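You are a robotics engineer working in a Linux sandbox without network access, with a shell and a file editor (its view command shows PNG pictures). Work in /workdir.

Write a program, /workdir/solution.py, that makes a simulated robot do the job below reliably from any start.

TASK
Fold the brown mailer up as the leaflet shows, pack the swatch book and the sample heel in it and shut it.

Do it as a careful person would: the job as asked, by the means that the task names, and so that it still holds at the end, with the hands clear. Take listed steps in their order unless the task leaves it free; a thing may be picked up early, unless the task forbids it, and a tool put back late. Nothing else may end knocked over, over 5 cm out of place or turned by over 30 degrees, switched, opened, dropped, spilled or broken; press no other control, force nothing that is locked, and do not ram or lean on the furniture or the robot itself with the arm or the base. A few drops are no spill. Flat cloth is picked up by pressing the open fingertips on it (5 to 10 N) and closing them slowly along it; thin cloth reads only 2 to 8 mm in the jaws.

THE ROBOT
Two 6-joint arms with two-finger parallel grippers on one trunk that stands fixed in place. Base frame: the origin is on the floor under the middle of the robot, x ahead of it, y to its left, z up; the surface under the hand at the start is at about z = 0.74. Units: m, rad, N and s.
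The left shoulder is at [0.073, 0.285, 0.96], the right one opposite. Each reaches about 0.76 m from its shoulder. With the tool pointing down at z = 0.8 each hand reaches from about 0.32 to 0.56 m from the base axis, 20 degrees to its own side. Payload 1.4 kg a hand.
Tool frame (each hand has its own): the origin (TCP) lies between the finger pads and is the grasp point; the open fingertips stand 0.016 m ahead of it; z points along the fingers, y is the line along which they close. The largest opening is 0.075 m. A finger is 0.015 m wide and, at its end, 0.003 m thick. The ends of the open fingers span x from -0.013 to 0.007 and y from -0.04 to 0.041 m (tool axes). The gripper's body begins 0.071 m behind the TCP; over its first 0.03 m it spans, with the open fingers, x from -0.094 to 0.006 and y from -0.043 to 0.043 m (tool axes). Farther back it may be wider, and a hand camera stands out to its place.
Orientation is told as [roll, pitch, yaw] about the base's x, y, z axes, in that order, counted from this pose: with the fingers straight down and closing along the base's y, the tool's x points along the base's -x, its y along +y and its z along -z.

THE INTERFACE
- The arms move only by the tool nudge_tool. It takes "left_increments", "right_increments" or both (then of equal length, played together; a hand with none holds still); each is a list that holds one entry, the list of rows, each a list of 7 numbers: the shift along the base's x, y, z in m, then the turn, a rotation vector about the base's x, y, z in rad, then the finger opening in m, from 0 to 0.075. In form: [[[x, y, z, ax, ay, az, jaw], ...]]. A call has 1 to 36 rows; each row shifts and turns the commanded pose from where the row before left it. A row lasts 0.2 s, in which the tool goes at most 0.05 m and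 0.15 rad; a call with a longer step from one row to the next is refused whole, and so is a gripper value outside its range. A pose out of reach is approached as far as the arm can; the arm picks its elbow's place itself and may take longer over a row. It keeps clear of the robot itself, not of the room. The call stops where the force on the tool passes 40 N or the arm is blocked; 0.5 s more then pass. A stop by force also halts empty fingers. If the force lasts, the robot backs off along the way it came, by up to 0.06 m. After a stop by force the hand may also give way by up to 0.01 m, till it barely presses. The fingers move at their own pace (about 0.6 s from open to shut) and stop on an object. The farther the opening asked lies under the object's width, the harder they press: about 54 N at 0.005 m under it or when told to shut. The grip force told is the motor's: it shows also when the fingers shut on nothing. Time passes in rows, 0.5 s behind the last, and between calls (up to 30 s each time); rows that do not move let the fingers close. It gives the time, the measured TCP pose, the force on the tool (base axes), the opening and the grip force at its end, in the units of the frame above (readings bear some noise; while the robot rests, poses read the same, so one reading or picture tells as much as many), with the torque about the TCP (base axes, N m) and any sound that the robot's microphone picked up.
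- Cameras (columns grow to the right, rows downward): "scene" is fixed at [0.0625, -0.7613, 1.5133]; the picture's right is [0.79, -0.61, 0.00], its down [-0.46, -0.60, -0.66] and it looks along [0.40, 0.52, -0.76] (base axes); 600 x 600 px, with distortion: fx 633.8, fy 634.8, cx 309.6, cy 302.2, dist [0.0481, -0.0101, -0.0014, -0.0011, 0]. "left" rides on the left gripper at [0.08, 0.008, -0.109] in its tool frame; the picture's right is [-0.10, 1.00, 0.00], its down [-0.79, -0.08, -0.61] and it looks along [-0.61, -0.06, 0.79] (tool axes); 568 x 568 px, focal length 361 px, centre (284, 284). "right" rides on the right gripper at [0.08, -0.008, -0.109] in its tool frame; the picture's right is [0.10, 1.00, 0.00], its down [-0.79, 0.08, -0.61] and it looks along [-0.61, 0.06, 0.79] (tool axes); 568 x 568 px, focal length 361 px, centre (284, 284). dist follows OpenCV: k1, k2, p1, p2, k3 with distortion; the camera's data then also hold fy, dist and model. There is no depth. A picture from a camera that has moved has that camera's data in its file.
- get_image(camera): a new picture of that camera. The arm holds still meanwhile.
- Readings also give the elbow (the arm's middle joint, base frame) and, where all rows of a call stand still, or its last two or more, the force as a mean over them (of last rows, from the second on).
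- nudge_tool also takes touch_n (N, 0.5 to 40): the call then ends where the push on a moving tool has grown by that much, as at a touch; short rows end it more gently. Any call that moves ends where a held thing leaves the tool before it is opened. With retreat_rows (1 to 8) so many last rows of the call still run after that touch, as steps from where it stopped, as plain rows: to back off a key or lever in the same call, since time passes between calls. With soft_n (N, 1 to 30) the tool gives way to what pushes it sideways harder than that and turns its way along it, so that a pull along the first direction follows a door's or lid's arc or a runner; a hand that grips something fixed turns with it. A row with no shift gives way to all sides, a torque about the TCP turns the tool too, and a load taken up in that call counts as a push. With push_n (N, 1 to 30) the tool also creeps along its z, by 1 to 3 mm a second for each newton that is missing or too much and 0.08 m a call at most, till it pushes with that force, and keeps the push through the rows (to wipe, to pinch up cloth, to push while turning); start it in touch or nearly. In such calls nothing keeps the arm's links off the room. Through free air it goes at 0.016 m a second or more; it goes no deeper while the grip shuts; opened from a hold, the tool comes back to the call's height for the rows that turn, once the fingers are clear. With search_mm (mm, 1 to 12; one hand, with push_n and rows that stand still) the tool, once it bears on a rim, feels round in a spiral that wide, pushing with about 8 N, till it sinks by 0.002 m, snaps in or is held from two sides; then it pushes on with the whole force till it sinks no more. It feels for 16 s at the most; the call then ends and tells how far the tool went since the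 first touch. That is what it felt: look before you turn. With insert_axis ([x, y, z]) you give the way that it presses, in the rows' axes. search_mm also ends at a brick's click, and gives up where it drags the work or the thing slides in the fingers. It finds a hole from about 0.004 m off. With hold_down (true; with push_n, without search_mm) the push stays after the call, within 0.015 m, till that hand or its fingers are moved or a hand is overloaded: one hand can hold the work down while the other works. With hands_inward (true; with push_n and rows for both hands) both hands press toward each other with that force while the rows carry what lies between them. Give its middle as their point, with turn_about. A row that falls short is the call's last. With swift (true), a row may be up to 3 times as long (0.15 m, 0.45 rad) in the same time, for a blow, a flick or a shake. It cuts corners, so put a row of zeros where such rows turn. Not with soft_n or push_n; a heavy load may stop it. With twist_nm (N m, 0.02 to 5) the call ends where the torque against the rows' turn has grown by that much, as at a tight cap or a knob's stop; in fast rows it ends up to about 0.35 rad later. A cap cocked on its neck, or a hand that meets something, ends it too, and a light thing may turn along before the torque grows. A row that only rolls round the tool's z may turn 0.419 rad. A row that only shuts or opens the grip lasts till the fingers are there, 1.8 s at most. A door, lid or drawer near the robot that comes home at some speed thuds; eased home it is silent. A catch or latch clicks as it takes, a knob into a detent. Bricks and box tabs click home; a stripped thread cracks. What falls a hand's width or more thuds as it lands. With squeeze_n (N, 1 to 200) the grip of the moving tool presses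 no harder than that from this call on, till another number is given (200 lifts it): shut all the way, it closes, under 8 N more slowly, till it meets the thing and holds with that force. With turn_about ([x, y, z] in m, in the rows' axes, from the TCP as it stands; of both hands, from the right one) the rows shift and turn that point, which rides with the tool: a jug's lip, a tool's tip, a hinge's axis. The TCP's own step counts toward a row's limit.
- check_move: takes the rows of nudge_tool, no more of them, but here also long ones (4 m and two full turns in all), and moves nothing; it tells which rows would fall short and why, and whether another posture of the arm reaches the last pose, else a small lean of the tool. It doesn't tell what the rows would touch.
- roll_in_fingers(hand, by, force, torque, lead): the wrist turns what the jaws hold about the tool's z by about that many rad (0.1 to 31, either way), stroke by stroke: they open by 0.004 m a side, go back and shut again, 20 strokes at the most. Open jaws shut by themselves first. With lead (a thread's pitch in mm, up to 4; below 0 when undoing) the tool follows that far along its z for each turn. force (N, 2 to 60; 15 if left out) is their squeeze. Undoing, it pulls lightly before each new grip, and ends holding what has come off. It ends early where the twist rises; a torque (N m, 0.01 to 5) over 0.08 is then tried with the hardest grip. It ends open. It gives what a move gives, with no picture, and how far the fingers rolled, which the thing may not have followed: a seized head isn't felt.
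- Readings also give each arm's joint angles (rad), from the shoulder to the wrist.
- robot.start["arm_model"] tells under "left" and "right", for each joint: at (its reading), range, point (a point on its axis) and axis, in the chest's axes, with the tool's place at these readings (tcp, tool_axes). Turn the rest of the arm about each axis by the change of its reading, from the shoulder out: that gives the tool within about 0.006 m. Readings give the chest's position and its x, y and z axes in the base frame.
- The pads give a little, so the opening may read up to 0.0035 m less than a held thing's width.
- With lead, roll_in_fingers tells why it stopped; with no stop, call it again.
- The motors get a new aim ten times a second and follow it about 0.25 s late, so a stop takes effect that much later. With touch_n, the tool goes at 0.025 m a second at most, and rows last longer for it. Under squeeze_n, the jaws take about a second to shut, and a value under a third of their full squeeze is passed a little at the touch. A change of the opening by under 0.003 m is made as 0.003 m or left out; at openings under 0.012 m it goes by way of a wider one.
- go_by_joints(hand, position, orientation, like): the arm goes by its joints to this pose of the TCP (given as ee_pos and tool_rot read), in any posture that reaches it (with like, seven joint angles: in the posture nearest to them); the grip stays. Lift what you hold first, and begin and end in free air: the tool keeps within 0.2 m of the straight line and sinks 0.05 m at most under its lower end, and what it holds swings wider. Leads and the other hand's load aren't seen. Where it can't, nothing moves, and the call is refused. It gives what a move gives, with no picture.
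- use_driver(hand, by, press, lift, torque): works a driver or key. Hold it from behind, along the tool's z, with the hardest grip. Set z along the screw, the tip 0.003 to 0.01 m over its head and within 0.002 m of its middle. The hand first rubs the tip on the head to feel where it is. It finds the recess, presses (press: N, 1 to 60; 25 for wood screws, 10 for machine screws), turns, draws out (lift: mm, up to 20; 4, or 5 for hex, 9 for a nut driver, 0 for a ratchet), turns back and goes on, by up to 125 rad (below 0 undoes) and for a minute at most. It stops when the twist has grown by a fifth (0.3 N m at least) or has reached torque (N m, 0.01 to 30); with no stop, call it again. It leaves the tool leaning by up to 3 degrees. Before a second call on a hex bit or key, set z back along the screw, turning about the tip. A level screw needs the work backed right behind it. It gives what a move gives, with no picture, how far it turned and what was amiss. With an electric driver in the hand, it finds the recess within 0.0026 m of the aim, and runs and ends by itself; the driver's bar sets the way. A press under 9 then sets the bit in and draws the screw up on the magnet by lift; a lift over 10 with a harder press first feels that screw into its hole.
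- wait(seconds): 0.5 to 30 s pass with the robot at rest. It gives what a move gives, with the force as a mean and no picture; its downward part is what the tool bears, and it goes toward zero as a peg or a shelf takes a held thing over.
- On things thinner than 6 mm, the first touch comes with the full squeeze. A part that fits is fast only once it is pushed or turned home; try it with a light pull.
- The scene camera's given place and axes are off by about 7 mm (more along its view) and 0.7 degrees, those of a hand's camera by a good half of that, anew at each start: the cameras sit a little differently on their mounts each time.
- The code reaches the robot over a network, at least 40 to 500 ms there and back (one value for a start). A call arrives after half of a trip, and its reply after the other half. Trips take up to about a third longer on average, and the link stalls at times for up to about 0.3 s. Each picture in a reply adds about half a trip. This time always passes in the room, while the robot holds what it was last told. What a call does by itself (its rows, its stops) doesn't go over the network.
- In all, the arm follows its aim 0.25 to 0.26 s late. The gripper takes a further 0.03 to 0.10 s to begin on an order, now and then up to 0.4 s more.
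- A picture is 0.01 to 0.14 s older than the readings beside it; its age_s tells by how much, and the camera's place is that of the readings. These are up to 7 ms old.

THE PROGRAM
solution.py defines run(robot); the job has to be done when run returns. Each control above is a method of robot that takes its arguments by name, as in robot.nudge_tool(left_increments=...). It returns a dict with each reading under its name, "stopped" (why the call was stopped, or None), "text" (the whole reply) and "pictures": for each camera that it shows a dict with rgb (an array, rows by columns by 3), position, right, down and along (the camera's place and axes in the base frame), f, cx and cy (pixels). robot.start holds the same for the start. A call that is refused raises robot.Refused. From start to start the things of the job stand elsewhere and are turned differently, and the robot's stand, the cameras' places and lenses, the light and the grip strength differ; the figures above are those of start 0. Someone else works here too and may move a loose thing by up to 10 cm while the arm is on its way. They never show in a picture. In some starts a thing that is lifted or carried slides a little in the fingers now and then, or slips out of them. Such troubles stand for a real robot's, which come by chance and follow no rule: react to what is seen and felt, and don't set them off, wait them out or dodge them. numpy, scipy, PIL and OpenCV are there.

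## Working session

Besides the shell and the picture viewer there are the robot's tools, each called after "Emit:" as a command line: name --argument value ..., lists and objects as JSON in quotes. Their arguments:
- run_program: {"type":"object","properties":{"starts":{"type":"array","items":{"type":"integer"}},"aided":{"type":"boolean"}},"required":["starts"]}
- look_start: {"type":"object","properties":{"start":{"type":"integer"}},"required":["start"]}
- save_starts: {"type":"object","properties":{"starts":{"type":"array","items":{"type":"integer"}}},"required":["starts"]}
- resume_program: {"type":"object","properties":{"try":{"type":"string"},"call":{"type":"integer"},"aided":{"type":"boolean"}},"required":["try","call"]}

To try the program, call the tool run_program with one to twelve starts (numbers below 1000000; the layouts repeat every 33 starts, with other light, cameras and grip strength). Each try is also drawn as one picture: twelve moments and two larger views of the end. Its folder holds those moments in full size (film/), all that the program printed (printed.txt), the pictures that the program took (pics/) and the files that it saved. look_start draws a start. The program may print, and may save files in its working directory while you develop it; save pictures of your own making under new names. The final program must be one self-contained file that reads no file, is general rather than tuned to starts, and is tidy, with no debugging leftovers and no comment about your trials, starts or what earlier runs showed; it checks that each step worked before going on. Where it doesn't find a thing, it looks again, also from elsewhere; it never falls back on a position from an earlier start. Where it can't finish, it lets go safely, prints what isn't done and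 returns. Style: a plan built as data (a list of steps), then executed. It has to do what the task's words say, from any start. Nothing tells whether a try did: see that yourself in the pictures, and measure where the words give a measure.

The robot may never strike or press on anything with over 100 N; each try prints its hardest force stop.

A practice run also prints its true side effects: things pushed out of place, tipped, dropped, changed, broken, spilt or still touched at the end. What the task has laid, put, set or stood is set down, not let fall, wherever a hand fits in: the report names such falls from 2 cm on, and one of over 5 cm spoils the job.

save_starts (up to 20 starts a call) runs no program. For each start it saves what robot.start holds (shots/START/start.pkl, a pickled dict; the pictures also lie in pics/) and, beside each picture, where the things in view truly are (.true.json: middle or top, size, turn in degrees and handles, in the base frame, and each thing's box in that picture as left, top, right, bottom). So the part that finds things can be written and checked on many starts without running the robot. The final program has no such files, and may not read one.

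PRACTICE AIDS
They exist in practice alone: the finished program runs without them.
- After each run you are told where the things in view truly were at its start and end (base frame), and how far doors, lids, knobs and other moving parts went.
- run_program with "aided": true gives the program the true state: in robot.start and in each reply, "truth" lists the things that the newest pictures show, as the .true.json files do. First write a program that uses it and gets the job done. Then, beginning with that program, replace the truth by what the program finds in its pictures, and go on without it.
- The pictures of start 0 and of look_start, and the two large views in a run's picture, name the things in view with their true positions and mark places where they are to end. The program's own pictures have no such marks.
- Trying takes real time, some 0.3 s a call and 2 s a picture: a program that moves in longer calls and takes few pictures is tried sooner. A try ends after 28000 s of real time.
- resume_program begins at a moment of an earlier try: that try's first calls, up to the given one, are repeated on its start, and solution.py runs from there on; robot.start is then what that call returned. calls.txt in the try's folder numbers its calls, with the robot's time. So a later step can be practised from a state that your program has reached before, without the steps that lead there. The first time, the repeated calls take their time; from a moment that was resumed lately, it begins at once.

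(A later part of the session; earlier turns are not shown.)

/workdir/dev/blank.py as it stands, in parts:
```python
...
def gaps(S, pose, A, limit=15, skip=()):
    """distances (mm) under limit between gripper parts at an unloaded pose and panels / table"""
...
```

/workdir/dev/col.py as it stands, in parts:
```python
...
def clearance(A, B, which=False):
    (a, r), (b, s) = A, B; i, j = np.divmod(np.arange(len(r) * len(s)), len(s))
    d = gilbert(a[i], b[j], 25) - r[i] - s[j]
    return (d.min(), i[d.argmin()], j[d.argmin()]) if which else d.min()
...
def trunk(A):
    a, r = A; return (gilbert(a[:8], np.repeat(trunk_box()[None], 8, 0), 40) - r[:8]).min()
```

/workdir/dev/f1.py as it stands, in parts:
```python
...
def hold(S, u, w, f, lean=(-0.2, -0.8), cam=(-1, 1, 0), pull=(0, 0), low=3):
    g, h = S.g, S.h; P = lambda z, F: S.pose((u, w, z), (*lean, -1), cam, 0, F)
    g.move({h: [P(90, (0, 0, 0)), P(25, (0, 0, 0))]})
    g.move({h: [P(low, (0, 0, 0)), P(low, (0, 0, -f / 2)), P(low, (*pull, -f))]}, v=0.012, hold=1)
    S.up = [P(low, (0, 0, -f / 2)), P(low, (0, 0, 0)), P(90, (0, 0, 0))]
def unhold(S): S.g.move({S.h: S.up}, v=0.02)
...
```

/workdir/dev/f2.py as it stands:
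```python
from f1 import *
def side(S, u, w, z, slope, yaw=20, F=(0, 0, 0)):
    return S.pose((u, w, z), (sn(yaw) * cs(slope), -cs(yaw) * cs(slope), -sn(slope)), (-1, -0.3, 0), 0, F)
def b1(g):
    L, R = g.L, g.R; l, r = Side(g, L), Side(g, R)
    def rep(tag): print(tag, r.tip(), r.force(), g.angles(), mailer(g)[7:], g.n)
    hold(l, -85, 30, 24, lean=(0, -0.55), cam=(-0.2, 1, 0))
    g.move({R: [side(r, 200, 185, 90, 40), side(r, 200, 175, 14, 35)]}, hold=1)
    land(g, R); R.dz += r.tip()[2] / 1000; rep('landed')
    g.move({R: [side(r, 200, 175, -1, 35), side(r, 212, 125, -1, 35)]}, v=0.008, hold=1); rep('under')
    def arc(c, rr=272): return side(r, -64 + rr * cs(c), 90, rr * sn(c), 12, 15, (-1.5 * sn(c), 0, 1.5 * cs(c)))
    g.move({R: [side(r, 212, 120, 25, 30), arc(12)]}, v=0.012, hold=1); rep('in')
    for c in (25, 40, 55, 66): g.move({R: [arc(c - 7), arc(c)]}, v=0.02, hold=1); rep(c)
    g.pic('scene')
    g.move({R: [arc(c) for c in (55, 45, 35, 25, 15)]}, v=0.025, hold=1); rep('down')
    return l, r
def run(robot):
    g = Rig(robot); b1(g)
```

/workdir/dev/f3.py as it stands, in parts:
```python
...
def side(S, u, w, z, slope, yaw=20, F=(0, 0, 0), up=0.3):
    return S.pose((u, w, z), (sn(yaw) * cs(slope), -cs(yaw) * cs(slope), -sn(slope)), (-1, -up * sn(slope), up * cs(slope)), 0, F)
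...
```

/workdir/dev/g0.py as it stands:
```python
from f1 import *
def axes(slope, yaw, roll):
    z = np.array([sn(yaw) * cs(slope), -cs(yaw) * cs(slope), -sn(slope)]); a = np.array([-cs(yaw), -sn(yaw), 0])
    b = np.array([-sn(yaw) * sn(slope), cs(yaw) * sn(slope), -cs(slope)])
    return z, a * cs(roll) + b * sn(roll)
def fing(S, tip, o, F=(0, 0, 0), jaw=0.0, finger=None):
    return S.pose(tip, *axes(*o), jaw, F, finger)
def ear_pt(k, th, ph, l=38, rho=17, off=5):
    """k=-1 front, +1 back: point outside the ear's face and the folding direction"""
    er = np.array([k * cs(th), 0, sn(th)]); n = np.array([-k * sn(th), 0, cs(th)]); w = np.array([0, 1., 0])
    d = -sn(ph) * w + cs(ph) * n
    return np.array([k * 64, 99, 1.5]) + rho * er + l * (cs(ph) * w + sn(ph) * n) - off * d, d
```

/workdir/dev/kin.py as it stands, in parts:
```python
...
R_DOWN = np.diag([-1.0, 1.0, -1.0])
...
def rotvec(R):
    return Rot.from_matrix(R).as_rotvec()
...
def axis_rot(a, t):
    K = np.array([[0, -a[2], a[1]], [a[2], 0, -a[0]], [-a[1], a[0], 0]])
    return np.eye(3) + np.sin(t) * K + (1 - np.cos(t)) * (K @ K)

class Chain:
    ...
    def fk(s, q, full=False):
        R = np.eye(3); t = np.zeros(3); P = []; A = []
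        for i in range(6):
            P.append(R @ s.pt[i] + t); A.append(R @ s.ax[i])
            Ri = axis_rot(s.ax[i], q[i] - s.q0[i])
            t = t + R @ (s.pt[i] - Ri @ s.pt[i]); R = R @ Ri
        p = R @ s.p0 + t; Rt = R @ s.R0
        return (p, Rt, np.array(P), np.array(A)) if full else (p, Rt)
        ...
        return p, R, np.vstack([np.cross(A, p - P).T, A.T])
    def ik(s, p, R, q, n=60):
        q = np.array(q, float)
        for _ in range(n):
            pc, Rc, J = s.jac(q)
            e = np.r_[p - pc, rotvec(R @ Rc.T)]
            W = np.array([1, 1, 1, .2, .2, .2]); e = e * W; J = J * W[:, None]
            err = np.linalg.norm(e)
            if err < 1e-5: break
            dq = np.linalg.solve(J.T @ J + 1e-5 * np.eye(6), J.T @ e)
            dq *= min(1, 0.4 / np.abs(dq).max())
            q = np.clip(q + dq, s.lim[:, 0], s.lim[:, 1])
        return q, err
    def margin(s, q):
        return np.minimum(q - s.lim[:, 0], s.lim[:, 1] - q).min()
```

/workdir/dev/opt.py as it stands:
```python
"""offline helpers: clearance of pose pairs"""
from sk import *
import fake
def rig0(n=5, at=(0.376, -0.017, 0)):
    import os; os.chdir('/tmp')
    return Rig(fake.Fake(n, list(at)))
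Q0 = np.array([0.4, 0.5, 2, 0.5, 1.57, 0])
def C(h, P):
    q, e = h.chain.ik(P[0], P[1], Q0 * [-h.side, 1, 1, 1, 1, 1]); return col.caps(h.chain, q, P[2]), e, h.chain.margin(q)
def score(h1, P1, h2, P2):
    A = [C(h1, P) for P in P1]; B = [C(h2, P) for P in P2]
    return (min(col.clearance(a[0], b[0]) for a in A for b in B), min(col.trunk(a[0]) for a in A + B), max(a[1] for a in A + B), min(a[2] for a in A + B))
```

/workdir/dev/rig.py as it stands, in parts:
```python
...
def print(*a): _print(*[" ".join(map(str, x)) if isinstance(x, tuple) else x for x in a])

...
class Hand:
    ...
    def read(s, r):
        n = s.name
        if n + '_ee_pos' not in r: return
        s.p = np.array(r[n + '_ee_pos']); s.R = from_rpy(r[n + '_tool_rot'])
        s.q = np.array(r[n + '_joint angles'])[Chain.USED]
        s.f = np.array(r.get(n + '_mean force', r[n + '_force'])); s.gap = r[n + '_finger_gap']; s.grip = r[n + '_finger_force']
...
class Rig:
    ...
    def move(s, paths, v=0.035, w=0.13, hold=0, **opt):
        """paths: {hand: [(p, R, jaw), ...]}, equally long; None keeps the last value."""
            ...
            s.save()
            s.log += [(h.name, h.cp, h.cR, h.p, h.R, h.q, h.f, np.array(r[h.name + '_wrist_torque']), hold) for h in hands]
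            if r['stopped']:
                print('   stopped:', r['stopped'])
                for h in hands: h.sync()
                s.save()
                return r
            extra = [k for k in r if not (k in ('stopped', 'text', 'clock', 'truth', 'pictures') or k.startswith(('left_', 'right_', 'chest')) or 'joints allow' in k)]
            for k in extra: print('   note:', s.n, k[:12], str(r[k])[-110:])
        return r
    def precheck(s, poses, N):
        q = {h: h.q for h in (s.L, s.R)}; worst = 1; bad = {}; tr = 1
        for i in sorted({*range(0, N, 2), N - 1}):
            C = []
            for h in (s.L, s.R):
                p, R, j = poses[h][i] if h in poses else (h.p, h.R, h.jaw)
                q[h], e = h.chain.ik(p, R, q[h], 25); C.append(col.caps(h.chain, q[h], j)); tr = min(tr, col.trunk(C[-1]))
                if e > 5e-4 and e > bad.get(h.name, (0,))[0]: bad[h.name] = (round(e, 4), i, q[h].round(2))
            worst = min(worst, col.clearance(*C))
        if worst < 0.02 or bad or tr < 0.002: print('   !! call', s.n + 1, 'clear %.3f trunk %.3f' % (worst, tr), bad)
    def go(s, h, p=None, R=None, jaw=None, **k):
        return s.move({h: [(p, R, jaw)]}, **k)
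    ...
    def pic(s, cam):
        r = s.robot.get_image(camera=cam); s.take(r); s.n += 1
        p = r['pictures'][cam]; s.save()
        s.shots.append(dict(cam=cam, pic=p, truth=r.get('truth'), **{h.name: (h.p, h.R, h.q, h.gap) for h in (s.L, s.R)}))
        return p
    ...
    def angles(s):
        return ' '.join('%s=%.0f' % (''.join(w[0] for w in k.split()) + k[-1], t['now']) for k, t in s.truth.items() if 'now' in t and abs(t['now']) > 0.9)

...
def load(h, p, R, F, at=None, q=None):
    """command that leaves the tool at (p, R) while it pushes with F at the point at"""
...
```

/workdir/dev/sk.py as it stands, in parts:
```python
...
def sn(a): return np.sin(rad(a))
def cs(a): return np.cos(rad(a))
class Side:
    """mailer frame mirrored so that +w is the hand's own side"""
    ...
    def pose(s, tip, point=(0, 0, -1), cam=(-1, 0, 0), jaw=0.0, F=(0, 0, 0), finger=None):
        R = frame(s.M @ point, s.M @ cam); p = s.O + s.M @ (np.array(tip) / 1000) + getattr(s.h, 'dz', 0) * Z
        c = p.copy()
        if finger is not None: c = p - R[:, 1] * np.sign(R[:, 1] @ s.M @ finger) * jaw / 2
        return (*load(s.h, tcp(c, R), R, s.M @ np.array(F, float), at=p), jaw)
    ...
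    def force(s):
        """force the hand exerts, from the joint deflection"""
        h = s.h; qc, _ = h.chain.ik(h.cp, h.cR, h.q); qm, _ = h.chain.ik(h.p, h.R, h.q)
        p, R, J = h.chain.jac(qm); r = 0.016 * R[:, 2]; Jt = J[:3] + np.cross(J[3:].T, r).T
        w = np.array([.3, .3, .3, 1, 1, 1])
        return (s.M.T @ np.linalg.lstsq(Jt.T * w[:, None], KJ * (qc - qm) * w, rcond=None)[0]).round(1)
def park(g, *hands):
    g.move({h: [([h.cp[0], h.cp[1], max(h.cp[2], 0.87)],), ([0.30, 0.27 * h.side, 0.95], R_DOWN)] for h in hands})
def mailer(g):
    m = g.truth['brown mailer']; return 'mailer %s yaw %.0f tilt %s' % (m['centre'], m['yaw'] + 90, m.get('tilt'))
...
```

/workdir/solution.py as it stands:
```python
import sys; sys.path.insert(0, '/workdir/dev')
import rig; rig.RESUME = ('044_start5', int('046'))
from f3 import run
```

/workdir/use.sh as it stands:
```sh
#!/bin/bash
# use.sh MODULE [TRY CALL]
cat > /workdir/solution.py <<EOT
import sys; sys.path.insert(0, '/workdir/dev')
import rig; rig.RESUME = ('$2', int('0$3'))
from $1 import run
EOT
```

```bash
cd /workdir && cat > dev/g1.py <<'EOF'
from g0 import *
def front(g, r, rep):
    R = r.h
    def P(t, f, gap=0):
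        if t < 80: tip = (-64 - 63 * cs(t) - 7 - gap, 55, max(4, 63 * sn(t) - 20)); F = (f, 0, 0.3 * f * cs(t))
        else: tip = (-64 - 42 * cs(t) - (5 + gap) * sn(t), 55, 42 * sn(t) - (4 + gap) * cs(t)); F = (f * sn(t), 0, f * cs(t))
        return fing(r, tip, (72, -8 if t < 60 else 0, 90), F)
    g.move({R: [fing(r, (-145, 55, 60), (72, -15, 90)), P(18, 0, 12)]}, hold=1); rep('at')
    for t, f in ((18, 2), (40, 4), (60, 5), (90, 6), (120, 6), (140, 8)):
        g.move({R: [P(t, f)]}, v=0.012, hold=1); rep(t)
    g.move({R: [P(120, 1), P(95, 0), P(79, 0, 10), fing(r, (-105, 70, 90), (72, 0, 90))]}, v=0.02, hold=1); rep('rel')
def ear(g, r, k, rep, th=73):
    def P(ph, f, off=5, up=0):
        p, d = ear_pt(k, th, ph, off=off); t = np.clip(ph / 60, 0, 1)
        o = (52, -10, 70) if k < 0 else (45, 35 * t, -5 - 25 * t)
        return fing(r, p - up * axes(*o)[0], o, f * d)
    g.move({r.h: [P(0, 0, 22, 70), P(0, 0, 22)]}, hold=1); rep('at')
    for ph, f in ((0, 1), (35, 2.5), (70, 2), (100, 2), (130, 2), (158, 2)):
        g.move({r.h: [P(ph - 15, f), P(ph, f)]}, v=0.012, hold=1); rep(ph)
    g.move({r.h: [P(130, 0), P(100, 0), P(75, 0, 12), P(75, 0, 12, 70)]}, v=0.02, hold=1); rep('rel')
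def run(robot):
    g = Rig(robot); L, R = g.L, g.R; l, r = Side(g, L), Side(g, R)
    def rep(tag): print(tag, r.tip(), r.force(), g.angles(), g.n)
    hold(l, 10, 70, 22, lean=(0, -0.6), cam=(0, 1, 0)); print(mailer(g)); r = Side(g, R)
    front(g, r, rep); ear(g, r, -1, rep); g.pic('scene')
    g.go(R, *fing(r, (0, 220, 110), (50, 0, 20)))
    ear(g, r, 1, rep); g.pic('scene'); print(mailer(g))
EOF
cd dev && python3 fake.py g1 5 0.374 -0.007 2 | grep -E '!!|IK'; cd .. && ./use.sh g1 046_start5 66
```

```text
   !! call 3 clear -0.000 trunk 0.001 {}
   !! call 4 clear -0.000 trunk 0.004 {}
   !! call 5 clear 0.000 trunk 0.007 {}
   !! call 6 clear 0.000 trunk 0.013 {}
   !! call 7 clear 0.000 trunk 0.024 {}
   !! call 8 clear 0.000 trunk 0.041 {}
   !! call 9 clear 0.004 trunk 0.041 {}
   !! call 10 clear 0.004 trunk 0.014 {}
```

```bash
cd /workdir && sed -i 's/7 - gap, 55,/7 - gap, 68,/; s/sn(t), 55, 42/sn(t), 68, 42/; s/(72, /(66, /g; s/(-145, 55, 60)/(-142, 85, 45)/; s/hold(l, 10, 70, 22, lean=(0, -0.6)/hold(l, 5, 88, 22, lean=(0, -0.7)/' dev/g1.py && cd dev && python3 fake.py g1 5 0.374 -0.007 2 | grep -E '!!|IK'
```

```text
   !! call 3 clear 0.015 trunk 0.002 {}
   !! call 4 clear 0.015 trunk 0.004 {}
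```

Emit:
resume_program --try "046_start5" --call 66 --aided true

```text
start 5: the program ran to its end; ended at 196 s after 29 calls; force stops 0; side effects: mailer is still touched; picture: runs/047_start5/film.png
truly, at the start (base frame, m): brown mailer middle [0.395, -0.087, 0.741], turned -88.0 degrees; swatch book middle [0.324, 0.266, 0.748], turned 124.0 degrees; brown mailer inside top [0.399, -0.087, 0.743], turned -88.0 degrees; sample heel middle [0.369, -0.461, 0.748], turned 30.0 degrees; brown mailer left front ear middle [0.297, 0.039, 0.741], turned to -0.0 degrees (shut 90.0, open 0.0); brown mailer left wall top middle [0.39, 0.083, 0.741], turned to 0.0 degrees (shut 90.0, open 0.0); brown mailer left outer wall middle [0.391, 0.048, 0.741], turned to 0.0 degrees (shut 90.0, open 0.0); brown mailer left inner wall middle [0.389, 0.117, 0.741], turned to 0.0 degrees (shut 90.0, open 0.0); brown mailer right front ear middle [0.305, -0.218, 0.741], turned to -0.0 degrees (shut 90.0, open 0.0); brown mailer left back ear middle [0.485, 0.045, 0.741], turned to 0.0 degrees (shut 90.0, open 0.0); brown mailer right outer wall middle [0.4, -0.222, 0.741], turned to 0.0 degrees (shut 90.0, open 0.0); brown mailer right wall top middle [0.401, -0.257, 0.741], turned to 0.0 degrees (shut 90.0, open 0.0); brown mailer right inner wall middle [0.402, -0.291, 0.741], turned to 0.0 degrees (shut 90.0, open 0.0); brown mailer front wall middle [0.3, -0.09, 0.741], turned to 0.0 degrees (shut 90.0, open 0.0); brown mailer right back ear middle [0.494, -0.212, 0.741], turned to 0.0 degrees (shut 90.0, open 0.0); brown mailer back wall middle [0.491, -0.084, 0.741], turned to -0.0 degrees (shut 90.0, open 0.0)
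truly, at the end (base frame, m): brown mailer middle [0.416, 0.0, 0.742], turned -69.0 degrees; swatch book middle [0.335, 0.349, 0.748], turned 179.0 degrees; brown mailer inside top [0.42, 0.001, 0.743], turned -69.0 degrees; sample heel middle [0.369, -0.461, 0.748], turned 30.0 degrees; brown mailer left outer wall middle [0.367, 0.126, 0.742], turned to 0.2 degrees (shut 90.0, open 0.0); brown mailer left wall top middle [0.354, 0.158, 0.742], turned to -0.2 degrees (shut 90.0, open 0.0); brown mailer left back ear middle [0.438, 0.147, 0.77], turned to -0.9 degrees (shut 90.0, open 0.0); brown mailer right front ear middle [0.377, -0.153, 0.752], turned to 0.0 degrees (shut 90.0, open 0.0); brown mailer left front ear middle [0.283, 0.086, 0.753], turned to 1.2 degrees (shut 90.0, open 0.0); brown mailer left inner wall middle [0.342, 0.19, 0.742], turned to 0.2 degrees (shut 90.0, open 0.0); brown mailer back wall middle [0.485, 0.027, 0.771], turned to 70.6 degrees (shut 90.0, open 0.0); brown mailer right outer wall middle [0.465, -0.126, 0.742], turned to -0.0 degrees (shut 90.0, open 0.0); brown mailer right wall top middle [0.478, -0.158, 0.742], turned to 0.0 degrees (shut 90.0, open 0.0); brown mailer right inner wall middle [0.49, -0.19, 0.742], turned to -0.0 degrees (shut 90.0, open 0.0); brown mailer left lid wing middle [0.47, 0.145, 0.862], turned to 0.0 degrees (shut 90.0, open 0.0); brown mailer front wall middle [0.329, -0.034, 0.752], turned to 20.3 degrees (shut 90.0, open 0.0)
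truly, parts that move: brown mailer left front ear turns from 90 (shut) to 0 (open) degrees: -0 at the start, -0 to 1.3 on the way, 1.2 at the end; brown mailer left wall top turns from 90 (shut) to 0 (open) degrees: 0 at the start, -0.2 to 0.1 on the way, -0.2 at the end; brown mailer left outer wall turns from 90 (shut) to 0 (open) degrees: 0 at the start, 0 to 3.1 on the way, 0.2 at the end; brown mailer left inner wall turns from 90 (shut) to 0 (open) degrees: 0 at the start, 0 to 0.2 on the way, 0.2 at the end; brown mailer right front ear turns from 90 (shut) to 0 (open) degrees: -0 at the start, -0 to -0 on the way, 0 at the end; brown mailer left back ear turns from 90 (shut) to 0 (open) degrees: 0 at the start, -9.1 to 1.3 on the way, -0.9 at the end; brown mailer right outer wall turns from 90 (shut) to 0 (open) degrees: 0 at the start, 0 to 0 on the way, -0 at the end; brown mailer right wall top turns from 90 (shut) to 0 (open) degrees: 0 at the start, 0 to 0 on the way, 0 at the end
mailer [0.374, -0.007, 0.742] yaw 2 tilt 0
   !! call 69 clear 0.000 trunk 0.002 {}
at [-140.4   67.4    4.9] [-0.2 -0.2 -0.8] lfer=1 fwl=18 bwl=73 rlwg=10 ld=3 69
   !! call 70 clear 0.000 trunk 0.004 {}
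18 [-135.    68.2    4.4] [ 2.7 -0.3 -0.7] lfer=1 fwl=17 bwl=73 rlwg=10 ld=3 70
   !! call 71 clear 0.001 trunk 0.008 {}
40 [-120.1   73.4   18.8] [ 3.7 -0.9  1.1] lfer=1 fwl=31 bwl=73 rlwg=10 ld=3 71
   !! call 72 clear 0.009 trunk 0.013 {}
60 [-99.7  77.2  31.3] [ 3.9 -1.6  1.8] lfer=1 fwl=45 bwl=73 rlwg=10 ld=3 72
   !! call 73 clear 0.010 trunk 0.024 {}
90 [-64.3  86.   41.2] [ 5.  -3.9 -2.3] lfer=1 fwl=58 bwl=72 rlwg=10 ld=3 73
   !! call 74 clear 0.015 trunk 0.050 {}
120 [-54.6  91.3  34.9] [ 5.5 -4.3 -5.7] lfer=1 fwl=51 bwl=71 rlwg=10 ld=3 74
   !! call 75 clear 0.011 trunk 0.059 {}
140 [-51.7  98.6  18.1] [ 5.4 -4.1 -4.7] lfer=1 fwl=31 bwl=71 rlwg=10 ld=3 75
   !! call 76 clear 0.012 trunk 0.013 {}
rel [-106.    70.9   88. ] [-0.   0.2  1.2] lfer=1 fwl=28 bwl=71 rlwg=10 ld=3 76
at [-87.3 138.1  14.3] [-0.1 -1.8 -3.3] lfer=1 fwl=28 bwl=71 rlwg=10 ld=3 77
0 [-65.7 135.7  19.3] [ 0.1 -0.5 -1.2] lfer=1 fwl=28 bwl=71 rlwg=10 ld=3 78
35 [-35.2 127.4  30.2] [ 0.2 -1.2 -1.5] lfer=1 fwl=27 bwl=71 rlwg=10 ld=3 79
70 [-29.9 110.1  32.2] [ 0.  -0.6 -0.4] lfer=1 fwl=26 bwl=71 rlwg=10 ld=3 80
100 [-34.6  90.6  33.4] [ 0.2 -0.8 -1.2] lfer=1 fwl=26 bwl=71 rlwg=10 ld=3 81
130 [-46.3  73.6  29.8] [ 0.  -0.5 -1.2] lfer=1 fwl=26 bwl=71 rlwg=10 ld=3 82
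158 [-59.2  64.5  23. ] [-0.5 -0.3 -0.8] lfer=1 fwl=17 bwl=71 rlwg=10 ld=3 83
rel [-32.  163.8  80. ] [0.3 0.1 1.3] lfer=1 fwl=20 bwl=71 rlwg=10 ld=3 84
at [ 90.1 138.8  15.8] [ 0.2 -1.3 -1.4] lfer=1 fwl=20 bwl=71 rlwg=10 ld=3 87
0 [ 66.1 137.7  14.9] [ 0.5 -0.6  0.1] lfer=1 fwl=20 bwl=71 rlwg=10 ld=3 88
35 [ 38.5 125.   22.7] [-0.1  0.7  0.5] lfer=1 fwl=20 bwl=71 rlwg=10 ld=3 89
70 [ 30.  110.1  29.2] [ 0.3 -0.1 -0.1] lfer=1 fwl=20 bwl=71 rlwg=10 ld=3 90
100 [29.6 93.3 31.6] [ 1.  -1.3 -1. ] lfer=1 fwl=20 bwl=71 rlwg=10 ld=3 91
130 [40.5 76.3 35.2] [ 2.3 -3.1 -3.1] lfer=1 fwl=20 bwl=71 rlwg=10 ld=3 92
158 [58.4 66.  30.5] [ 1.3 -1.7 -2. ] lfer=1 fwl=20 bwl=71 rlwg=10 ld=3 93
rel [  9.1 161.1  75.8] [-0.5  0.7  0.8] lfer=1 fwl=20 bwl=71 rlwg=10 ld=3 94
mailer [0.416, 0.0, 0.742] yaw 21 tilt 0
```

```bash
cd /workdir
cat >> dev/g0.py <<'EOF'
def wall_pt(t, w, o, gap=0):
    """tip position for pushing the front wall at angle t"""
    if t < 80: return (-64 - 63 * cs(t) - 7 - gap, w, max(4, 63 * sn(t) - 18))
    return (-64 - 44 * cs(t) - (5 + gap) * sn(t), w, 44 * sn(t) - (4 + gap) * cs(t))
EOF
cat > dev/t17.py <<'EOF'
from opt import *
import rig; rig.print = lambda *a: None
from g0 import *
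import blank, itertools
g = rig0(); l, r = Side(g, g.L), Side(g, g.R)
Ps = {}
for w, o in itertools.product((45, 65), itertools.product((35, 48, 60), (-20, -8), (20, 50, 85))):
    P = [fing(r, wall_pt(t, w, o), o, F) for t, F in ((18, (2, 0, 0)), (90, (6, 0, 0)), (140, (5, 0, -6)))]; c = [C(g.R, p) for p in P]
    tr = min(col.trunk(x[0]) for x in c); m = min(x[2] for x in c)
    G = [blank.gaps(r, fing(r, wall_pt(t, w, o), o), dict(front=t, back=5), 30, skip=('base', 'front')) for t in (18, 90, 140)]
    oth = min([v for x in G for n, v in x.items()] + [30])
    if tr > 0.003 and m > 0.1 and oth > 2: Ps[w, o] = c, round(tr * 1000), oth
print({k: v[1:] for k, v in Ps.items()})
res = []
for u, w, lu, lw, cam in itertools.product((25, 40), (0, 20), (0, -0.3), (-0.4, -0.7), ((-1, 0, 0), (-1, 1, 0))):
    h, e, m = C(g.L, l.pose((u, w, 3), (lu, lw, -1), cam, 0, (0, 0, -22)))
    if e > 1e-4 or m < 0.08: continue
    for k, (c, tr, oth) in Ps.items(): res.append((round(1000 * min(col.clearance(h, x[0]) for x in c)), (u, w, lu, lw, cam[1]), k, tr, oth))
for lev in (45, 65, 85):
    print(lev, *[x for x in sorted(res, reverse=True) if x[1][1] + x[2][0] == lev][:6], sep='\n') if 0 else [print(lev, str(x)) for x in [x for x in sorted(res, reverse=True) if x[1][1] + x[2][0] == lev][:5]]
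EOF
cd dev && time python3 t17.py
```

```text
{(45, (48, -20, 50)): (12, 18), (45, (48, -20, 85)): (7, 14), (45, (48, -8, 50)): (12, 13), (45, (48, -8, 85)): (11, 17), (45, (60, -20, 50)): (11, 27), (45, (60, -20, 85)): (5, 29), (45, (60, -8, 50)): (4, 23), (45, (60, -8, 85)): (11, 29), (65, (48, -20, 50)): (12, 4), (65, (48, -20, 85)): (6, 5), (65, (48, -8, 85)): (11, 5), (65, (60, -20, 50)): (11, 10), (65, (60, -20, 85)): (5, 12), (65, (60, -8, 50)): (3, 7), (65, (60, -8, 85)): (11, 12)}
45 (23, (40, 0, 0, -0.7, 0), (45, (48, -8, 85)), 11, 17)
45 (23, (40, 0, -0.3, -0.7, 0), (45, (48, -8, 85)), 11, 17)
45 (21, (40, 0, -0.3, -0.7, 0), (45, (48, -8, 50)), 12, 13)
45 (21, (25, 0, 0, -0.7, 0), (45, (48, -8, 85)), 11, 17)
45 (20, (40, 0, 0, -0.7, 0), (45, (48, -8, 50)), 12, 13)
65 (40, (40, 0, 0, -0.7, 0), (65, (48, -8, 85)), 11, 5)
65 (39, (25, 0, 0, -0.7, 0), (65, (48, -8, 85)), 11, 5)
65 (36, (40, 20, 0, -0.7, 0), (45, (48, -8, 85)), 11, 17)
65 (36, (40, 0, -0.3, -0.7, 0), (65, (48, -8, 85)), 11, 5)
65 (36, (25, 20, 0, -0.7, 0), (45, (48, -8, 85)), 11, 17)
85 (55, (40, 20, 0, -0.7, 0), (65, (48, -8, 85)), 11, 5)
85 (55, (25, 20, 0, -0.7, 0), (65, (48, -8, 85)), 11, 5)
85 (50, (40, 20, -0.3, -0.7, 0), (65, (48, -8, 85)), 11, 5)
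85 (48, (25, 20, -0.3, -0.7, 0), (65, (48, -8, 85)), 11, 5)
85 (46, (40, 20, 0, -0.7, 0), (65, (48, -20, 50)), 12, 4)
real	0m3.788s
user	0m3.796s
sys	0m0.073s
```

```bash
cd /workdir && cat > dev/g2.py <<'EOF'
from g1 import *
from f3 import side
def arc(r, t, rr, f, sl=10, up=0.1, fr=0.0, w=80):
    return side(r, 64 + rr * cs(t) + 6 * sn(t), w, rr * sn(t) - 6 * cs(t), sl, 12, (-f * sn(t) - fr * cs(t), 0, f * cs(t) - fr * sn(t)), up)
def front(g, r, rep):
    R = r.h; o = (48, -8, 70)
    def P(t, f, gap=0): return fing(r, wall_pt(t, 48, o, gap), o, (f, 0, 0.3 * f * cs(t)) if t < 80 else (f * sn(t), 0, f * cs(t)))
    g.move({R: [fing(r, (-140, 120, 90), (48, -15, 70)), fing(r, (-142, 70, 30), (48, -15, 70)), P(18, 0, 12)]}, hold=1); rep('at')
    for t, f in ((18, 2), (40, 4), (60, 5), (90, 6), (120, 6), (142, 8)):
        g.move({R: [P(t, f)]}, v=0.012, hold=1); rep(t)
    g.move({R: [P(120, 1), P(95, 0), P(79, 0, 12), fing(r, (-105, 100, 100), o)]}, v=0.02, hold=1); rep('rel')
def run(robot):
    g = Rig(robot); L, R = g.L, g.R; l, r = Side(g, L), Side(g, R)
    def rep(tag): print(tag, r.tip(), r.force(), g.angles(), mailer(g)[8:-7], g.n)
    g.go(R, *arc(r, 24, 140, 0, 14))
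    g.move({L: [(L.p + 0.002 * Z, L.R), (L.p + 0.09 * Z,)]}, v=0.02)
    hold(l, 0, 62, 22, lean=(0, -0.6), cam=(0, 1, 0))
    g.move({R: [arc(r, t, 140, 3) for t in (23, 35, 48, 60, 76, 88)]}, v=0.02, hold=1); rep('up')
    g.move({R: [arc(r, t, 140, 0) for t in (70, 55, 36)] + [arc(r, 34, 140, 0, w=200), fing(r, (30, 220, 130), (48, 0, 40))]}, v=0.025, hold=1)
    unhold(l); l = Side(g, L); hold(l, 30, 15, 24, lean=(0, -0.7), cam=(-1, 0, 0)); r = Side(g, R); rep('held')
    front(g, r, rep)
    unhold(l); l = Side(g, L); hold(l, 20, 200, 26, lean=(0, -0.5), cam=(-1, 0.6, 0)); r = Side(g, R); rep('held')
    g.move({R: [fing(r, (30, 220, 130), (48, 0, 40)), arc(r, 28, 140, 0, 14, w=200), arc(r, 28, 140, 0, 14)]})
    for t, rr in ((50, 140), (70, 140), (95, 135), (120, 125), (145, 115), (160, 108)):
        g.move({R: [arc(r, t - 12, rr + 4, 2, 10 + max(0, t - 90) * .3, max(.1, (t - 90) / 80), 0.5), arc(r, t, rr, 2.2, 10 + max(0, t - 80) * .3, max(.1, (t - 80) / 80), 0.5)]}, v=0.015, hold=1)
    rep('over')
    g.move({R: [arc(r, t, 110, 0, 20, max(.1, (t - 80) / 80)) for t in (140, 120, 100, 80, 68)] + [arc(r, 68, 110, 0, 20, w=200)]}, v=0.02, hold=1)
    unhold(l); park(g, L, R); rep('free')
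EOF
./use.sh g2 044_start5 46
```

```text
(no output)
```

Emit:
resume_program --try "044_start5" --call 46 --aided true

```text
start 5: the program ran to its end; ended at 165 s after 30 calls; force stops 0; side effects: none; picture: runs/048_start5/film.png
truly, at the start (base frame, m): brown mailer middle [0.395, -0.087, 0.741], turned -88.0 degrees; swatch book middle [0.324, 0.266, 0.748], turned 124.0 degrees; brown mailer inside top [0.399, -0.087, 0.743], turned -88.0 degrees; sample heel middle [0.369, -0.461, 0.748], turned 30.0 degrees; brown mailer left front ear middle [0.297, 0.039, 0.741], turned to -0.0 degrees (shut 90.0, open 0.0); brown mailer left wall top middle [0.39, 0.083, 0.741], turned to 0.0 degrees (shut 90.0, open 0.0); brown mailer left outer wall middle [0.391, 0.048, 0.741], turned to 0.0 degrees (shut 90.0, open 0.0); brown mailer left inner wall middle [0.389, 0.117, 0.741], turned to 0.0 degrees (shut 90.0, open 0.0); brown mailer right front ear middle [0.305, -0.218, 0.741], turned to -0.0 degrees (shut 90.0, open 0.0); brown mailer left back ear middle [0.485, 0.045, 0.741], turned to 0.0 degrees (shut 90.0, open 0.0); brown mailer right outer wall middle [0.4, -0.222, 0.741], turned to 0.0 degrees (shut 90.0, open 0.0); brown mailer right wall top middle [0.401, -0.257, 0.741], turned to 0.0 degrees (shut 90.0, open 0.0); brown mailer right inner wall middle [0.402, -0.291, 0.741], turned to 0.0 degrees (shut 90.0, open 0.0); brown mailer front wall middle [0.3, -0.09, 0.741], turned to 0.0 degrees (shut 90.0, open 0.0); brown mailer right back ear middle [0.494, -0.212, 0.741], turned to 0.0 degrees (shut 90.0, open 0.0); brown mailer back wall middle [0.491, -0.084, 0.741], turned to -0.0 degrees (shut 90.0, open 0.0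)
truly, at the end (base frame, m): brown mailer middle [0.376, -0.007, 0.742], turned -88.0 degrees; swatch book middle [0.335, 0.349, 0.748], turned 179.0 degrees; sample heel middle [0.369, -0.461, 0.748], turned 30.0 degrees; brown mailer left inner wall middle [0.368, 0.197, 0.742], turned to 0.1 degrees (shut 90.0, open 0.0); brown mailer left wall top middle [0.369, 0.162, 0.742], turned to -0.1 degrees (shut 90.0, open 0.0); red cloth middle [0.582, -0.577, 0.762], its own corners [[0.57, -0.591, 0.741], [0.672, -0.568, 0.741], [0.484, -0.594, 0.759], [0.476, -0.596, 0.742]], 19% lying open; brown mailer left front ear middle [0.278, 0.118, 0.751], turned to 1.2 degrees (shut 90.0, open 0.0); brown mailer left outer wall middle [0.37, 0.127, 0.742], turned to 0.0 degrees (shut 90.0, open 0.0); brown mailer left back ear middle [0.46, 0.124, 0.758], turned to 1.3 degrees (shut 90.0, open 0.0); brown mailer left lid wing middle [0.542, 0.114, 0.809], turned to 0.0 degrees (shut 90.0, open 0.0); brown mailer front wall middle [0.282, -0.011, 0.751], turned to 17.7 degrees (shut 90.0, open 0.0); brown mailer right inner wall middle [0.383, -0.211, 0.742], turned to -0.0 degrees (shut 90.0, open 0.0); brown mailer back wall middle [0.466, -0.004, 0.758], turned to 32.1 degrees (shut 90.0, open 0.0); orange t-shirt middle [0.633, 0.393, 0.784], its own corners (two of the hem, then the upper outer ends) [[0.625, 0.487, 0.744], [0.652, 0.383, 0.742], [0.504, 0.474, 0.752], [0.692, 0.462, 0.741]], the middle of its top edge [0.601, 0.283, 0.744], 12% lying open; brown mailer lid middle [0.545, -0.001, 0.809], turned to 0.5 degrees (shut 90.0, open 0.0); brown mailer right wall top middle [0.382, -0.177, 0.742], turned to -0.0 degrees (shut 90.0, open 0.0)
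truly, parts that move: brown mailer left front ear turns from 90 (shut) to 0 (open) degrees: -0 at the start, -0 to 1.3 on the way, 1.2 at the end; brown mailer left wall top turns from 90 (shut) to 0 (open) degrees: 0 at the start, -0.1 to 0.1 on the way, -0.1 at the end; brown mailer left outer wall turns from 90 (shut) to 0 (open) degrees: 0 at the start, 0 to 3.1 on the way, 0 at the end; brown mailer left inner wall turns from 90 (shut) to 0 (open) degrees: 0 at the start, 0 to 0.1 on the way, 0.1 at the end; brown mailer right front ear turns from 90 (shut) to 0 (open) degrees: -0 at the start, -0 to -0 on the way, 0 at the end; brown mailer left back ear turns from 90 (shut) to 0 (open) degrees: 0 at the start, 0 to 1.3 on the way, 1.3 at the end; brown mailer right outer wall turns from 90 (shut) to 0 (open) degrees: 0 at the start, 0 to 0 on the way, 0 at the end; brown mailer right wall top turns from 90 (shut) to 0 (open) degrees: 0 at the start, 0 to 0 on the way, -0 at the end
fwl=18 bwl=32 rlwg=9 0.376, -0.007, 0.741] yaw 2 56
   !! call 57 clear 0.014 trunk 0.007 {}
   note: 57 right hand o row 1 (row 1: the arm can't take that pose from this posture; short by 0.004 m and 0.0 rad)
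18 [186.9 181.3  74.2] [  86.9 -124.1  -47.7] lfer=1 lber=1 fwl=18 bwl=32 rlwg=9 0.376, -0.007, 0.741] yaw 2 57
   !! call 58 clear 0.006 trunk 0.013 {}
   note: 58 right hand o row 2 (row 2: the arm can't take that pose from this posture; short by 0.013 m and 0.017 rad)
40 [193.  179.6  81.5] [  87.1 -117.8  -39.5] lfer=1 lber=1 fwl=18 bwl=32 rlwg=9 0.376, -0.007, 0.741] yaw 2 58
   !! call 59 clear 0.012 trunk 0.020 {}
   note: 59 right hand o row 1 (row 1: the arm can't take that pose from this posture; short by 0.006 m and 0.0 rad)
60 [195.3 178.7  81.4] [ 101.  -115.1  -34.9] lfer=1 lber=1 fwl=18 bwl=32 rlwg=9 0.376, -0.007, 0.741] yaw 2 59
   !! call 60 clear 0.000 trunk 0.023 {}
   note: 60 right hand o row 1 (row 1: the arm can't take that pose from this posture; short by 0.009 m and 0.0 rad)
90 [197.1 178.6  77.9] [  77.2 -101.   -31.3] lfer=1 lber=1 fwl=18 bwl=32 rlwg=9 0.376, -0.007, 0.741] yaw 2 60
   !! call 61 clear -0.000 trunk 0.023 {}
   note: 61 right hand o row 1 (row 1: the arm can't take that pose from this posture; short by 0.01 m and 0.017 rad)
120 [197.4 178.4  74.8] [ 70.1 -95.5 -32.6] lfer=1 lber=1 fwl=18 bwl=32 rlwg=9 0.376, -0.007, 0.741] yaw 2 61
   !! call 62 clear 0.000 trunk 0.023 {}
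   note: 62 right hand o row 1 (row 1: the arm can't take that pose from this posture; short by 0.009 m and 0.017 rad)
142 [197.7 179.   74.4] [ 66.3 -92.7 -36. ] lfer=1 lber=1 fwl=18 bwl=32 rlwg=9 0.376, -0.007, 0.741] yaw 2 62
   !! call 63 clear 0.000 trunk 0.013 {}
   note: 63 right hand o row 10 (row 10: joint 4 at its end (1 is at the shoulder); short by 0.009 m and 0.0 rad)
rel [104.7 200.4 136.8] [-45.7 -89.6 -14.6] lfer=1 lber=1 fwl=18 bwl=32 rlwg=9 0.376, -0.007, 0.741] yaw 2 63
held [104.8 200.4 136.9] [-45.7 -89.6 -14.6] lfer=1 lber=1 fwl=18 bwl=32 rlwg=9 0.376, -0.007, 0.742] yaw 2 66
   note: 67 right hand o row 12 (row 12: joint 6 at its end (1 is at the shoulder); short by 0.02 m and 0.14 rad)
   note: 68 right hand o row 2 (row 2: joint 6 at its end (1 is at the shoulder); short by 0.011 m and 0.052 rad)
over [133.  329.3  62.3] [ 51.2 -71.9 -45.2] lfer=1 lber=1 fwl=18 bwl=32 rlwg=9 0.376, -0.007, 0.742] yaw 2 73
free [ 90.3 497.  216.8] [ -5.8 -41.3  -6.9] lfer=1 lber=1 fwl=18 bwl=32 rlwg=9 0.376, -0.007, 0.742] yaw 2 76
```

```bash
cd /workdir && head -c 1800 runs/048_start5/printed.txt; sed -n 44,58p runs/048_start5/calls.txt | cut -c1-150
```

```text
up [ 77.7  81.7 131.2] [-3.7 -0.2  1.7] lfer=1 lber=1 fwl=18 bwl=79 rlwg=13 ld=4 0.376, -0.007, 0.742] yaw 2 51
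   IK right [ 0.5747 -0.2133  0.8219] 0.0106 [-0.1517  1.4699  0.5945  1.0628  0.1756  0.077 ]
   !! call 52 clear 0.051 trunk 0.064 {'right': (np.float64(0.0255), 14, array([-0.15,  1.47,  0.35,  1.54,  0.4 , -0.52]))}
   note: 52 right hand o row 12 (row 12: the arm can't take that pose from this posture; short by 0.011 m and 0.0 rad)
held [192.6 186.5  74.4] [-32.4  -1.  -41.4] lfer=1 lber=1 fwl=18 bwl=32 rlwg=9 0.376, -0.007, 0.741] yaw 2 55
   IK right [ 0.2434 -0.1421  0.8477] 0.3335 [ 0.1861  2.0595  0.0349  1.5359  0.7363 -1.269 ]
   !! call 56 clear 0.001 trunk 0.023 {'right': (np.float64(0.3372), 6, array([ 0.19,  2.06,  0.03,  1.54,  0.81, -1.23]))}
   note: 56 right hand o row 1 (row 1: the arm can't take that pose from this posture; short by 0.018 m and 0.07 rad)
at [181.8 182.9  70. ] [  69.3 -126.2  -48.5] lfer=1 lber=1 fwl=18 bwl=32 rlwg=9 0.376, -0.007, 0.741] yaw 2 56
   !! call 57 clear 0.014 trunk 0.007 {}
   note: 57 right hand o row 1 (row 1: the arm can't take that pose from this posture; short by 0.004 m and 0.0 rad)
18 [186.9 181.3  74.2] [  86.9 -124.1  -47.7] lfer=1 lber=1 fwl=18 bwl=32 rlwg=9 0.376, -0.007, 0.741] yaw 2 57
   !! call 58 clear 0.006 trunk 0.013 {}
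   note: 58 right hand o row 2 (row 2: the arm can't take that pose from this posture; short by 0.013 m and 0.017 rad)
40 [193.  179.6  81.5] [  87.1 -117.8  -39.5] lfer=1 lber=1 fwl=18 bwl=32 rlwg=9 0.376, -0.007, 0.741] yaw 2 58
   !! call 59 clear 0.012 trunk 0.020 {}
   note: 59 right hand o row 1 (row 1: the arm can't take that pose from this posture; short by 0.006 m and 0.0 rad)
60 [195.3 178.7  81.4] [ 101.  -115.1  -34.9] lfer=1 lber=1 fwl=18 bwl=32 rlwg=9 0.376, -44 97.0 s nudge_tool
45 97.2 s get_image
46 100.4 s nudge_tool
47 101.5 s nudge_tool
48 104.2 s nudge_tool
49 105.8 s nudge_tool
50 109.2 s nudge_tool
51 112.4 s nudge_tool
52 115.5 s nudge_tool
53 118.4 s nudge_tool
54 121.9 s nudge_tool
55 125.3 s nudge_tool
56 126.3 s nudge_tool
57 127.2 s nudge_tool
58 128.3 s nudge_tool
```

```bash
cd /workdir/dev && python3 - <<'EOF'
from rig import *
for n in (0,5,17):
    st = pickle.load(open(f'/workdir/shots/{n}/start.pkl','rb'))
    for h in ('left','right'):
        C = Chain(st['arm_model'][h])
        q=np.array([0,0,0,0,np.pi/2,0]); p,R,P,A = C.fk(q,True)
        if n==0 or h=='right': print(n,h,'\n',np.c_[P,A,C.lim],'\n',p,'\n',R)
        hh=Hand(h,st,st['arm_model'][h]); print('fk err', C.fk(hh.q)[0]-hh.p, st['chest position'], st['chest axes'])
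EOF
```

```text
0 left 
 [[ 0.06    0.3     0.9191  0.      0.     -1.     -2.5831  3.0194]
 [ 0.08    0.3     0.96    0.      1.      0.     -1.5359  2.0595]
 [ 0.08    0.3     1.224   0.      1.     -0.      0.0349  3.0543]
 [ 0.02    0.3     1.4689  0.      1.     -0.     -1.5359  1.5359]
 [-0.0196  0.3     1.5429 -1.      0.     -0.0001  0.0349  3.1067]
 [ 0.0199  0.3     1.5782  0.      0.0001 -1.     -2.0595  2.0595]] 
 [0.0639 0.3    1.7092] 
 [[ 1.      0.     -0.0001]
 [-0.      1.     -0.0001]
 [ 0.0001  0.0001  1.    ]]
fk err [ 0.0002 -0.0004 -0.    ] [-0.0001, -0.0001, 0.96] [[1.0, 0.0, 0.0], [0.0, 1.0, 0.0], [0.0, 0.0, 1.0]]
0 right 
 [[ 0.06   -0.3     0.9191  0.      0.      1.     -2.5831  3.0194]
 [ 0.08   -0.2999  0.96   -0.      1.      0.     -1.5359  2.0595]
 [ 0.08   -0.3     1.224  -0.      1.      0.      0.0349  3.0543]
 [ 0.02   -0.2999  1.4689 -0.      1.     -0.     -1.5359  1.5359]
 [-0.0195 -0.3     1.543   1.      0.     -0.      0.0349  3.1067]
 [ 0.02   -0.3     1.5782  0.0001  0.0001  1.     -2.0595  2.0595]] 
 [ 0.064  -0.3     1.7093] 
 [[ 1.     -0.0001  0.0001]
 [ 0.0001  1.      0.0001]
 [-0.0001 -0.0001  1.    ]]
fk err [-0.0005  0.0003  0.0001] [-0.0001, -0.0001, 0.96] [[1.0, 0.0, 0.0], [0.0, 1.0, 0.0], [0.0, 0.0, 1.0]]
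fk err [ 0.     -0.0004  0.0001] [0.0, 0.0001, 0.96] [[1.0, 0.0, 0.0], [0.0, 1.0, 0.0], [0.0, 0.0, 1.0]]
5 right 
 [[ 0.06   -0.3     0.9191  0.      0.      1.     -2.5831  3.0194]
 [ 0.08   -0.3     0.96    0.      1.      0.     -1.5359  2.0595]
 [ 0.08   -0.3     1.224   0.      1.      0.      0.0349  3.0543]
 [ 0.02   -0.3     1.469   0.      1.     -0.     -1.5359  1.5359]
 [-0.0195 -0.3     1.543   1.     -0.      0.0002  0.0349  3.1067]
 [ 0.02   -0.3     1.5783 -0.0002  0.      1.     -2.0595  2.0595]] 
 [ 0.064  -0.3     1.7093] 
 [[ 1.      0.0001 -0.0002]
 [-0.0001  1.      0.    ]
 [ 0.0002 -0.      1.    ]]
fk err [0.     0.0002 0.0002] [0.0, 0.0001, 0.96] [[1.0, 0.0, 0.0], [0.0, 1.0, 0.0], [0.0, 0.0, 1.0]]
fk err [0.0004 0.     0.0003] [-0.0, -0.0001, 0.96] [[1.0, 0.0, 0.0], [0.0, 1.0, 0.0], [0.0, 0.0, 1.0]]
17 right 
 [[ 0.06   -0.3     0.9191  0.      0.      1.     -2.5831  3.0194]
 [ 0.08   -0.3     0.96   -0.0001  1.      0.     -1.5359  2.0595]
 [ 0.08   -0.3     1.224  -0.0001  1.      0.      0.0349  3.0543]
 [ 0.0201 -0.3     1.469  -0.0001  1.      0.     -1.5359  1.5359]
 [-0.0195 -0.3     1.543   1.      0.0001 -0.0002  0.0349  3.1067]
 [ 0.0201 -0.3     1.5783  0.0002 -0.0001  1.     -2.0595  2.0595]] 
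 [ 0.064  -0.3     1.7093] 
 [[ 1.     -0.0001  0.0002]
 [ 0.0001  1.     -0.0001]
 [-0.0002  0.0001  1.    ]]
fk err [-0.0002  0.     -0.0004] [-0.0, -0.0001, 0.96] [[1.0, 0.0, 0.0], [0.0, 1.0, 0.0], [0.0, 0.0, 1.0]]
```

```bash
cd /workdir
python3 - <<'EOF'
import re
s = open('dev/kin.py').read()
a = s.index("    def ik(s"); b = s.index("    def margin")
s = s[:a] + '''    def ik(s, p, R, q=None, n=0):
        side = np.sign(s.pt[0, 1]); w = p - R @ (0.044, 0, 0.1663) - (0.06, 0.3 * side, 0.96); a = np.arctan2(w[1], w[0])
        b, c, d = Rot.from_matrix(axis_rot((0, 0, 1), -a) @ R).as_euler('YXZ'); b = b % (2 * np.pi)
        x, z = np.hypot(w[0], w[1]) - 0.02 - 0.074 * np.sin(b), w[2] - 0.074 * np.cos(b); l1, l2 = 0.264, 0.2522
        e = np.arccos(np.clip((x * x + z * z - l1 * l1 - l2 * l2) / (2 * l1 * l2), -1, 0.9999))
        q2 = np.arctan2(x, z) - np.arctan2(l2 * np.sin(e), l1 + l2 * np.cos(e)); q3 = e + 0.2402
        q = np.clip([-side * a, q2, q3, b - q2 - q3, np.pi / 2 - side * c, -side * d], s.lim[:, 0], s.lim[:, 1])
        pc, Rc = s.fk(q); err = np.linalg.norm(np.r_[p - pc, 0.2 * rotvec(R @ Rc.T)])
        return q, (err if err > 6e-4 else 0.0)
''' + s[b:]
open('dev/kin.py', 'w').write(s)
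s = open('dev/rig.py').read()
s = s.replace("""            for k in extra: print('   note:', s.n, k[:12], str(r[k])[-110:])
""", """            for k in extra: print('   note:', s.n, k[:12], str(r[k])[-130:])
            if any('short by' in str(r[k]) for k in extra): raise RuntimeError('short')
""")
s = s.replace("""    def go(s, h,""", """    def travel(s, goals, **k):
        \"\"\"goals: {hand: [pose, ...]}; between them the joints move evenly\"\"\"
        paths = {}
        for h, G in goals.items():
            q = h.chain.ik(h.cp, h.cR)[0]; jaw = h.jaw; paths[h] = []
            for p, R, j in G:
                q2, e = h.chain.ik(np.array(p), R); j = jaw if j is None else j
                if e: print('   IK travel', h.name, p, round(e, 4), q2)
                n = max(1, int(np.ceil(np.abs(q2 - q).max() / 0.12)))
                paths[h] += [(*h.chain.fk(q + (q2 - q) * i / n), jaw + (j - jaw) * i / n) for i in range(1, n + 1)]; q, jaw = q2, j
        return s.move(paths, **dict(dict(v=0.045, w=0.145), **k))
    def go(s, h,""")
s = s.replace("""                if e > 5e-4 and e""", """                if min(q[h][4], np.pi - q[h][4]) < 0.25: bad[h.name + ' J5'] = round(q[h][4], 2)
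                if e > 5e-4 and e""")
open('dev/rig.py', 'w').write(s)
s = open('dev/sk.py').read()
s = s.replace("""    g.move({h: [([h.cp[0], h.cp[1], max(h.cp[2], 0.87)],), ([0.30, 0.27 * h.side, 0.95], R_DOWN)] for h in hands})""",
 """    g.travel({h: [([h.cp[0], h.cp[1], max(h.cp[2], 0.87)], h.cR, None), ([0.30, 0.33 * h.side, 0.95], R_DOWN, None)] for h in hands})""")
open('dev/sk.py', 'w').write(s)
s = open('dev/f1.py').read()
s = s.replace("g.move({h: [P(90, (0, 0, 0)), P(25, (0, 0, 0))]})", "g.travel({h: [P(90, (0, 0, 0)), P(25, (0, 0, 0))]})")
open('dev/f1.py', 'w').write(s)
EOF
cd dev && python3 - <<'EOF'
from opt import *
g=rig0(); rng=np.random.default_rng(0); worst=0
for h in (g.L,g.R):
    for k in range(300):
        q=rng.uniform([-1,0,0.5,-1,0.3,-2],[1,1.5,2.5,1.4,2.8,2]); p,R=h.chain.fk(q)
        if p[0]<0.3: continue
        q2,e=h.chain.ik(p,R); worst=max(worst,np.linalg.norm(h.chain.fk(q2)[0]-p))
print(worst)
from g2 import *
r=Side(g,g.R)
for t,rr,w in ((24,140,80),(34,140,200),(60,140,80),(90,140,80),(140,110,80)):
    for sl,yaw in ((10,12),(20,25),(25,30),(15,35)):
        P=fing(r,(64+rr*cs(t),w,rr*sn(t)),(sl,yaw,-6)); print(t,w,sl,yaw,g.R.chain.ik(*P[:2])[0].round(2))
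EOF
```

```text
0.00017227990616107931Traceback (most recent call last):
  File "<stdin>", line 9, in <module>
ModuleNotFoundError: No module named 'g2'
```

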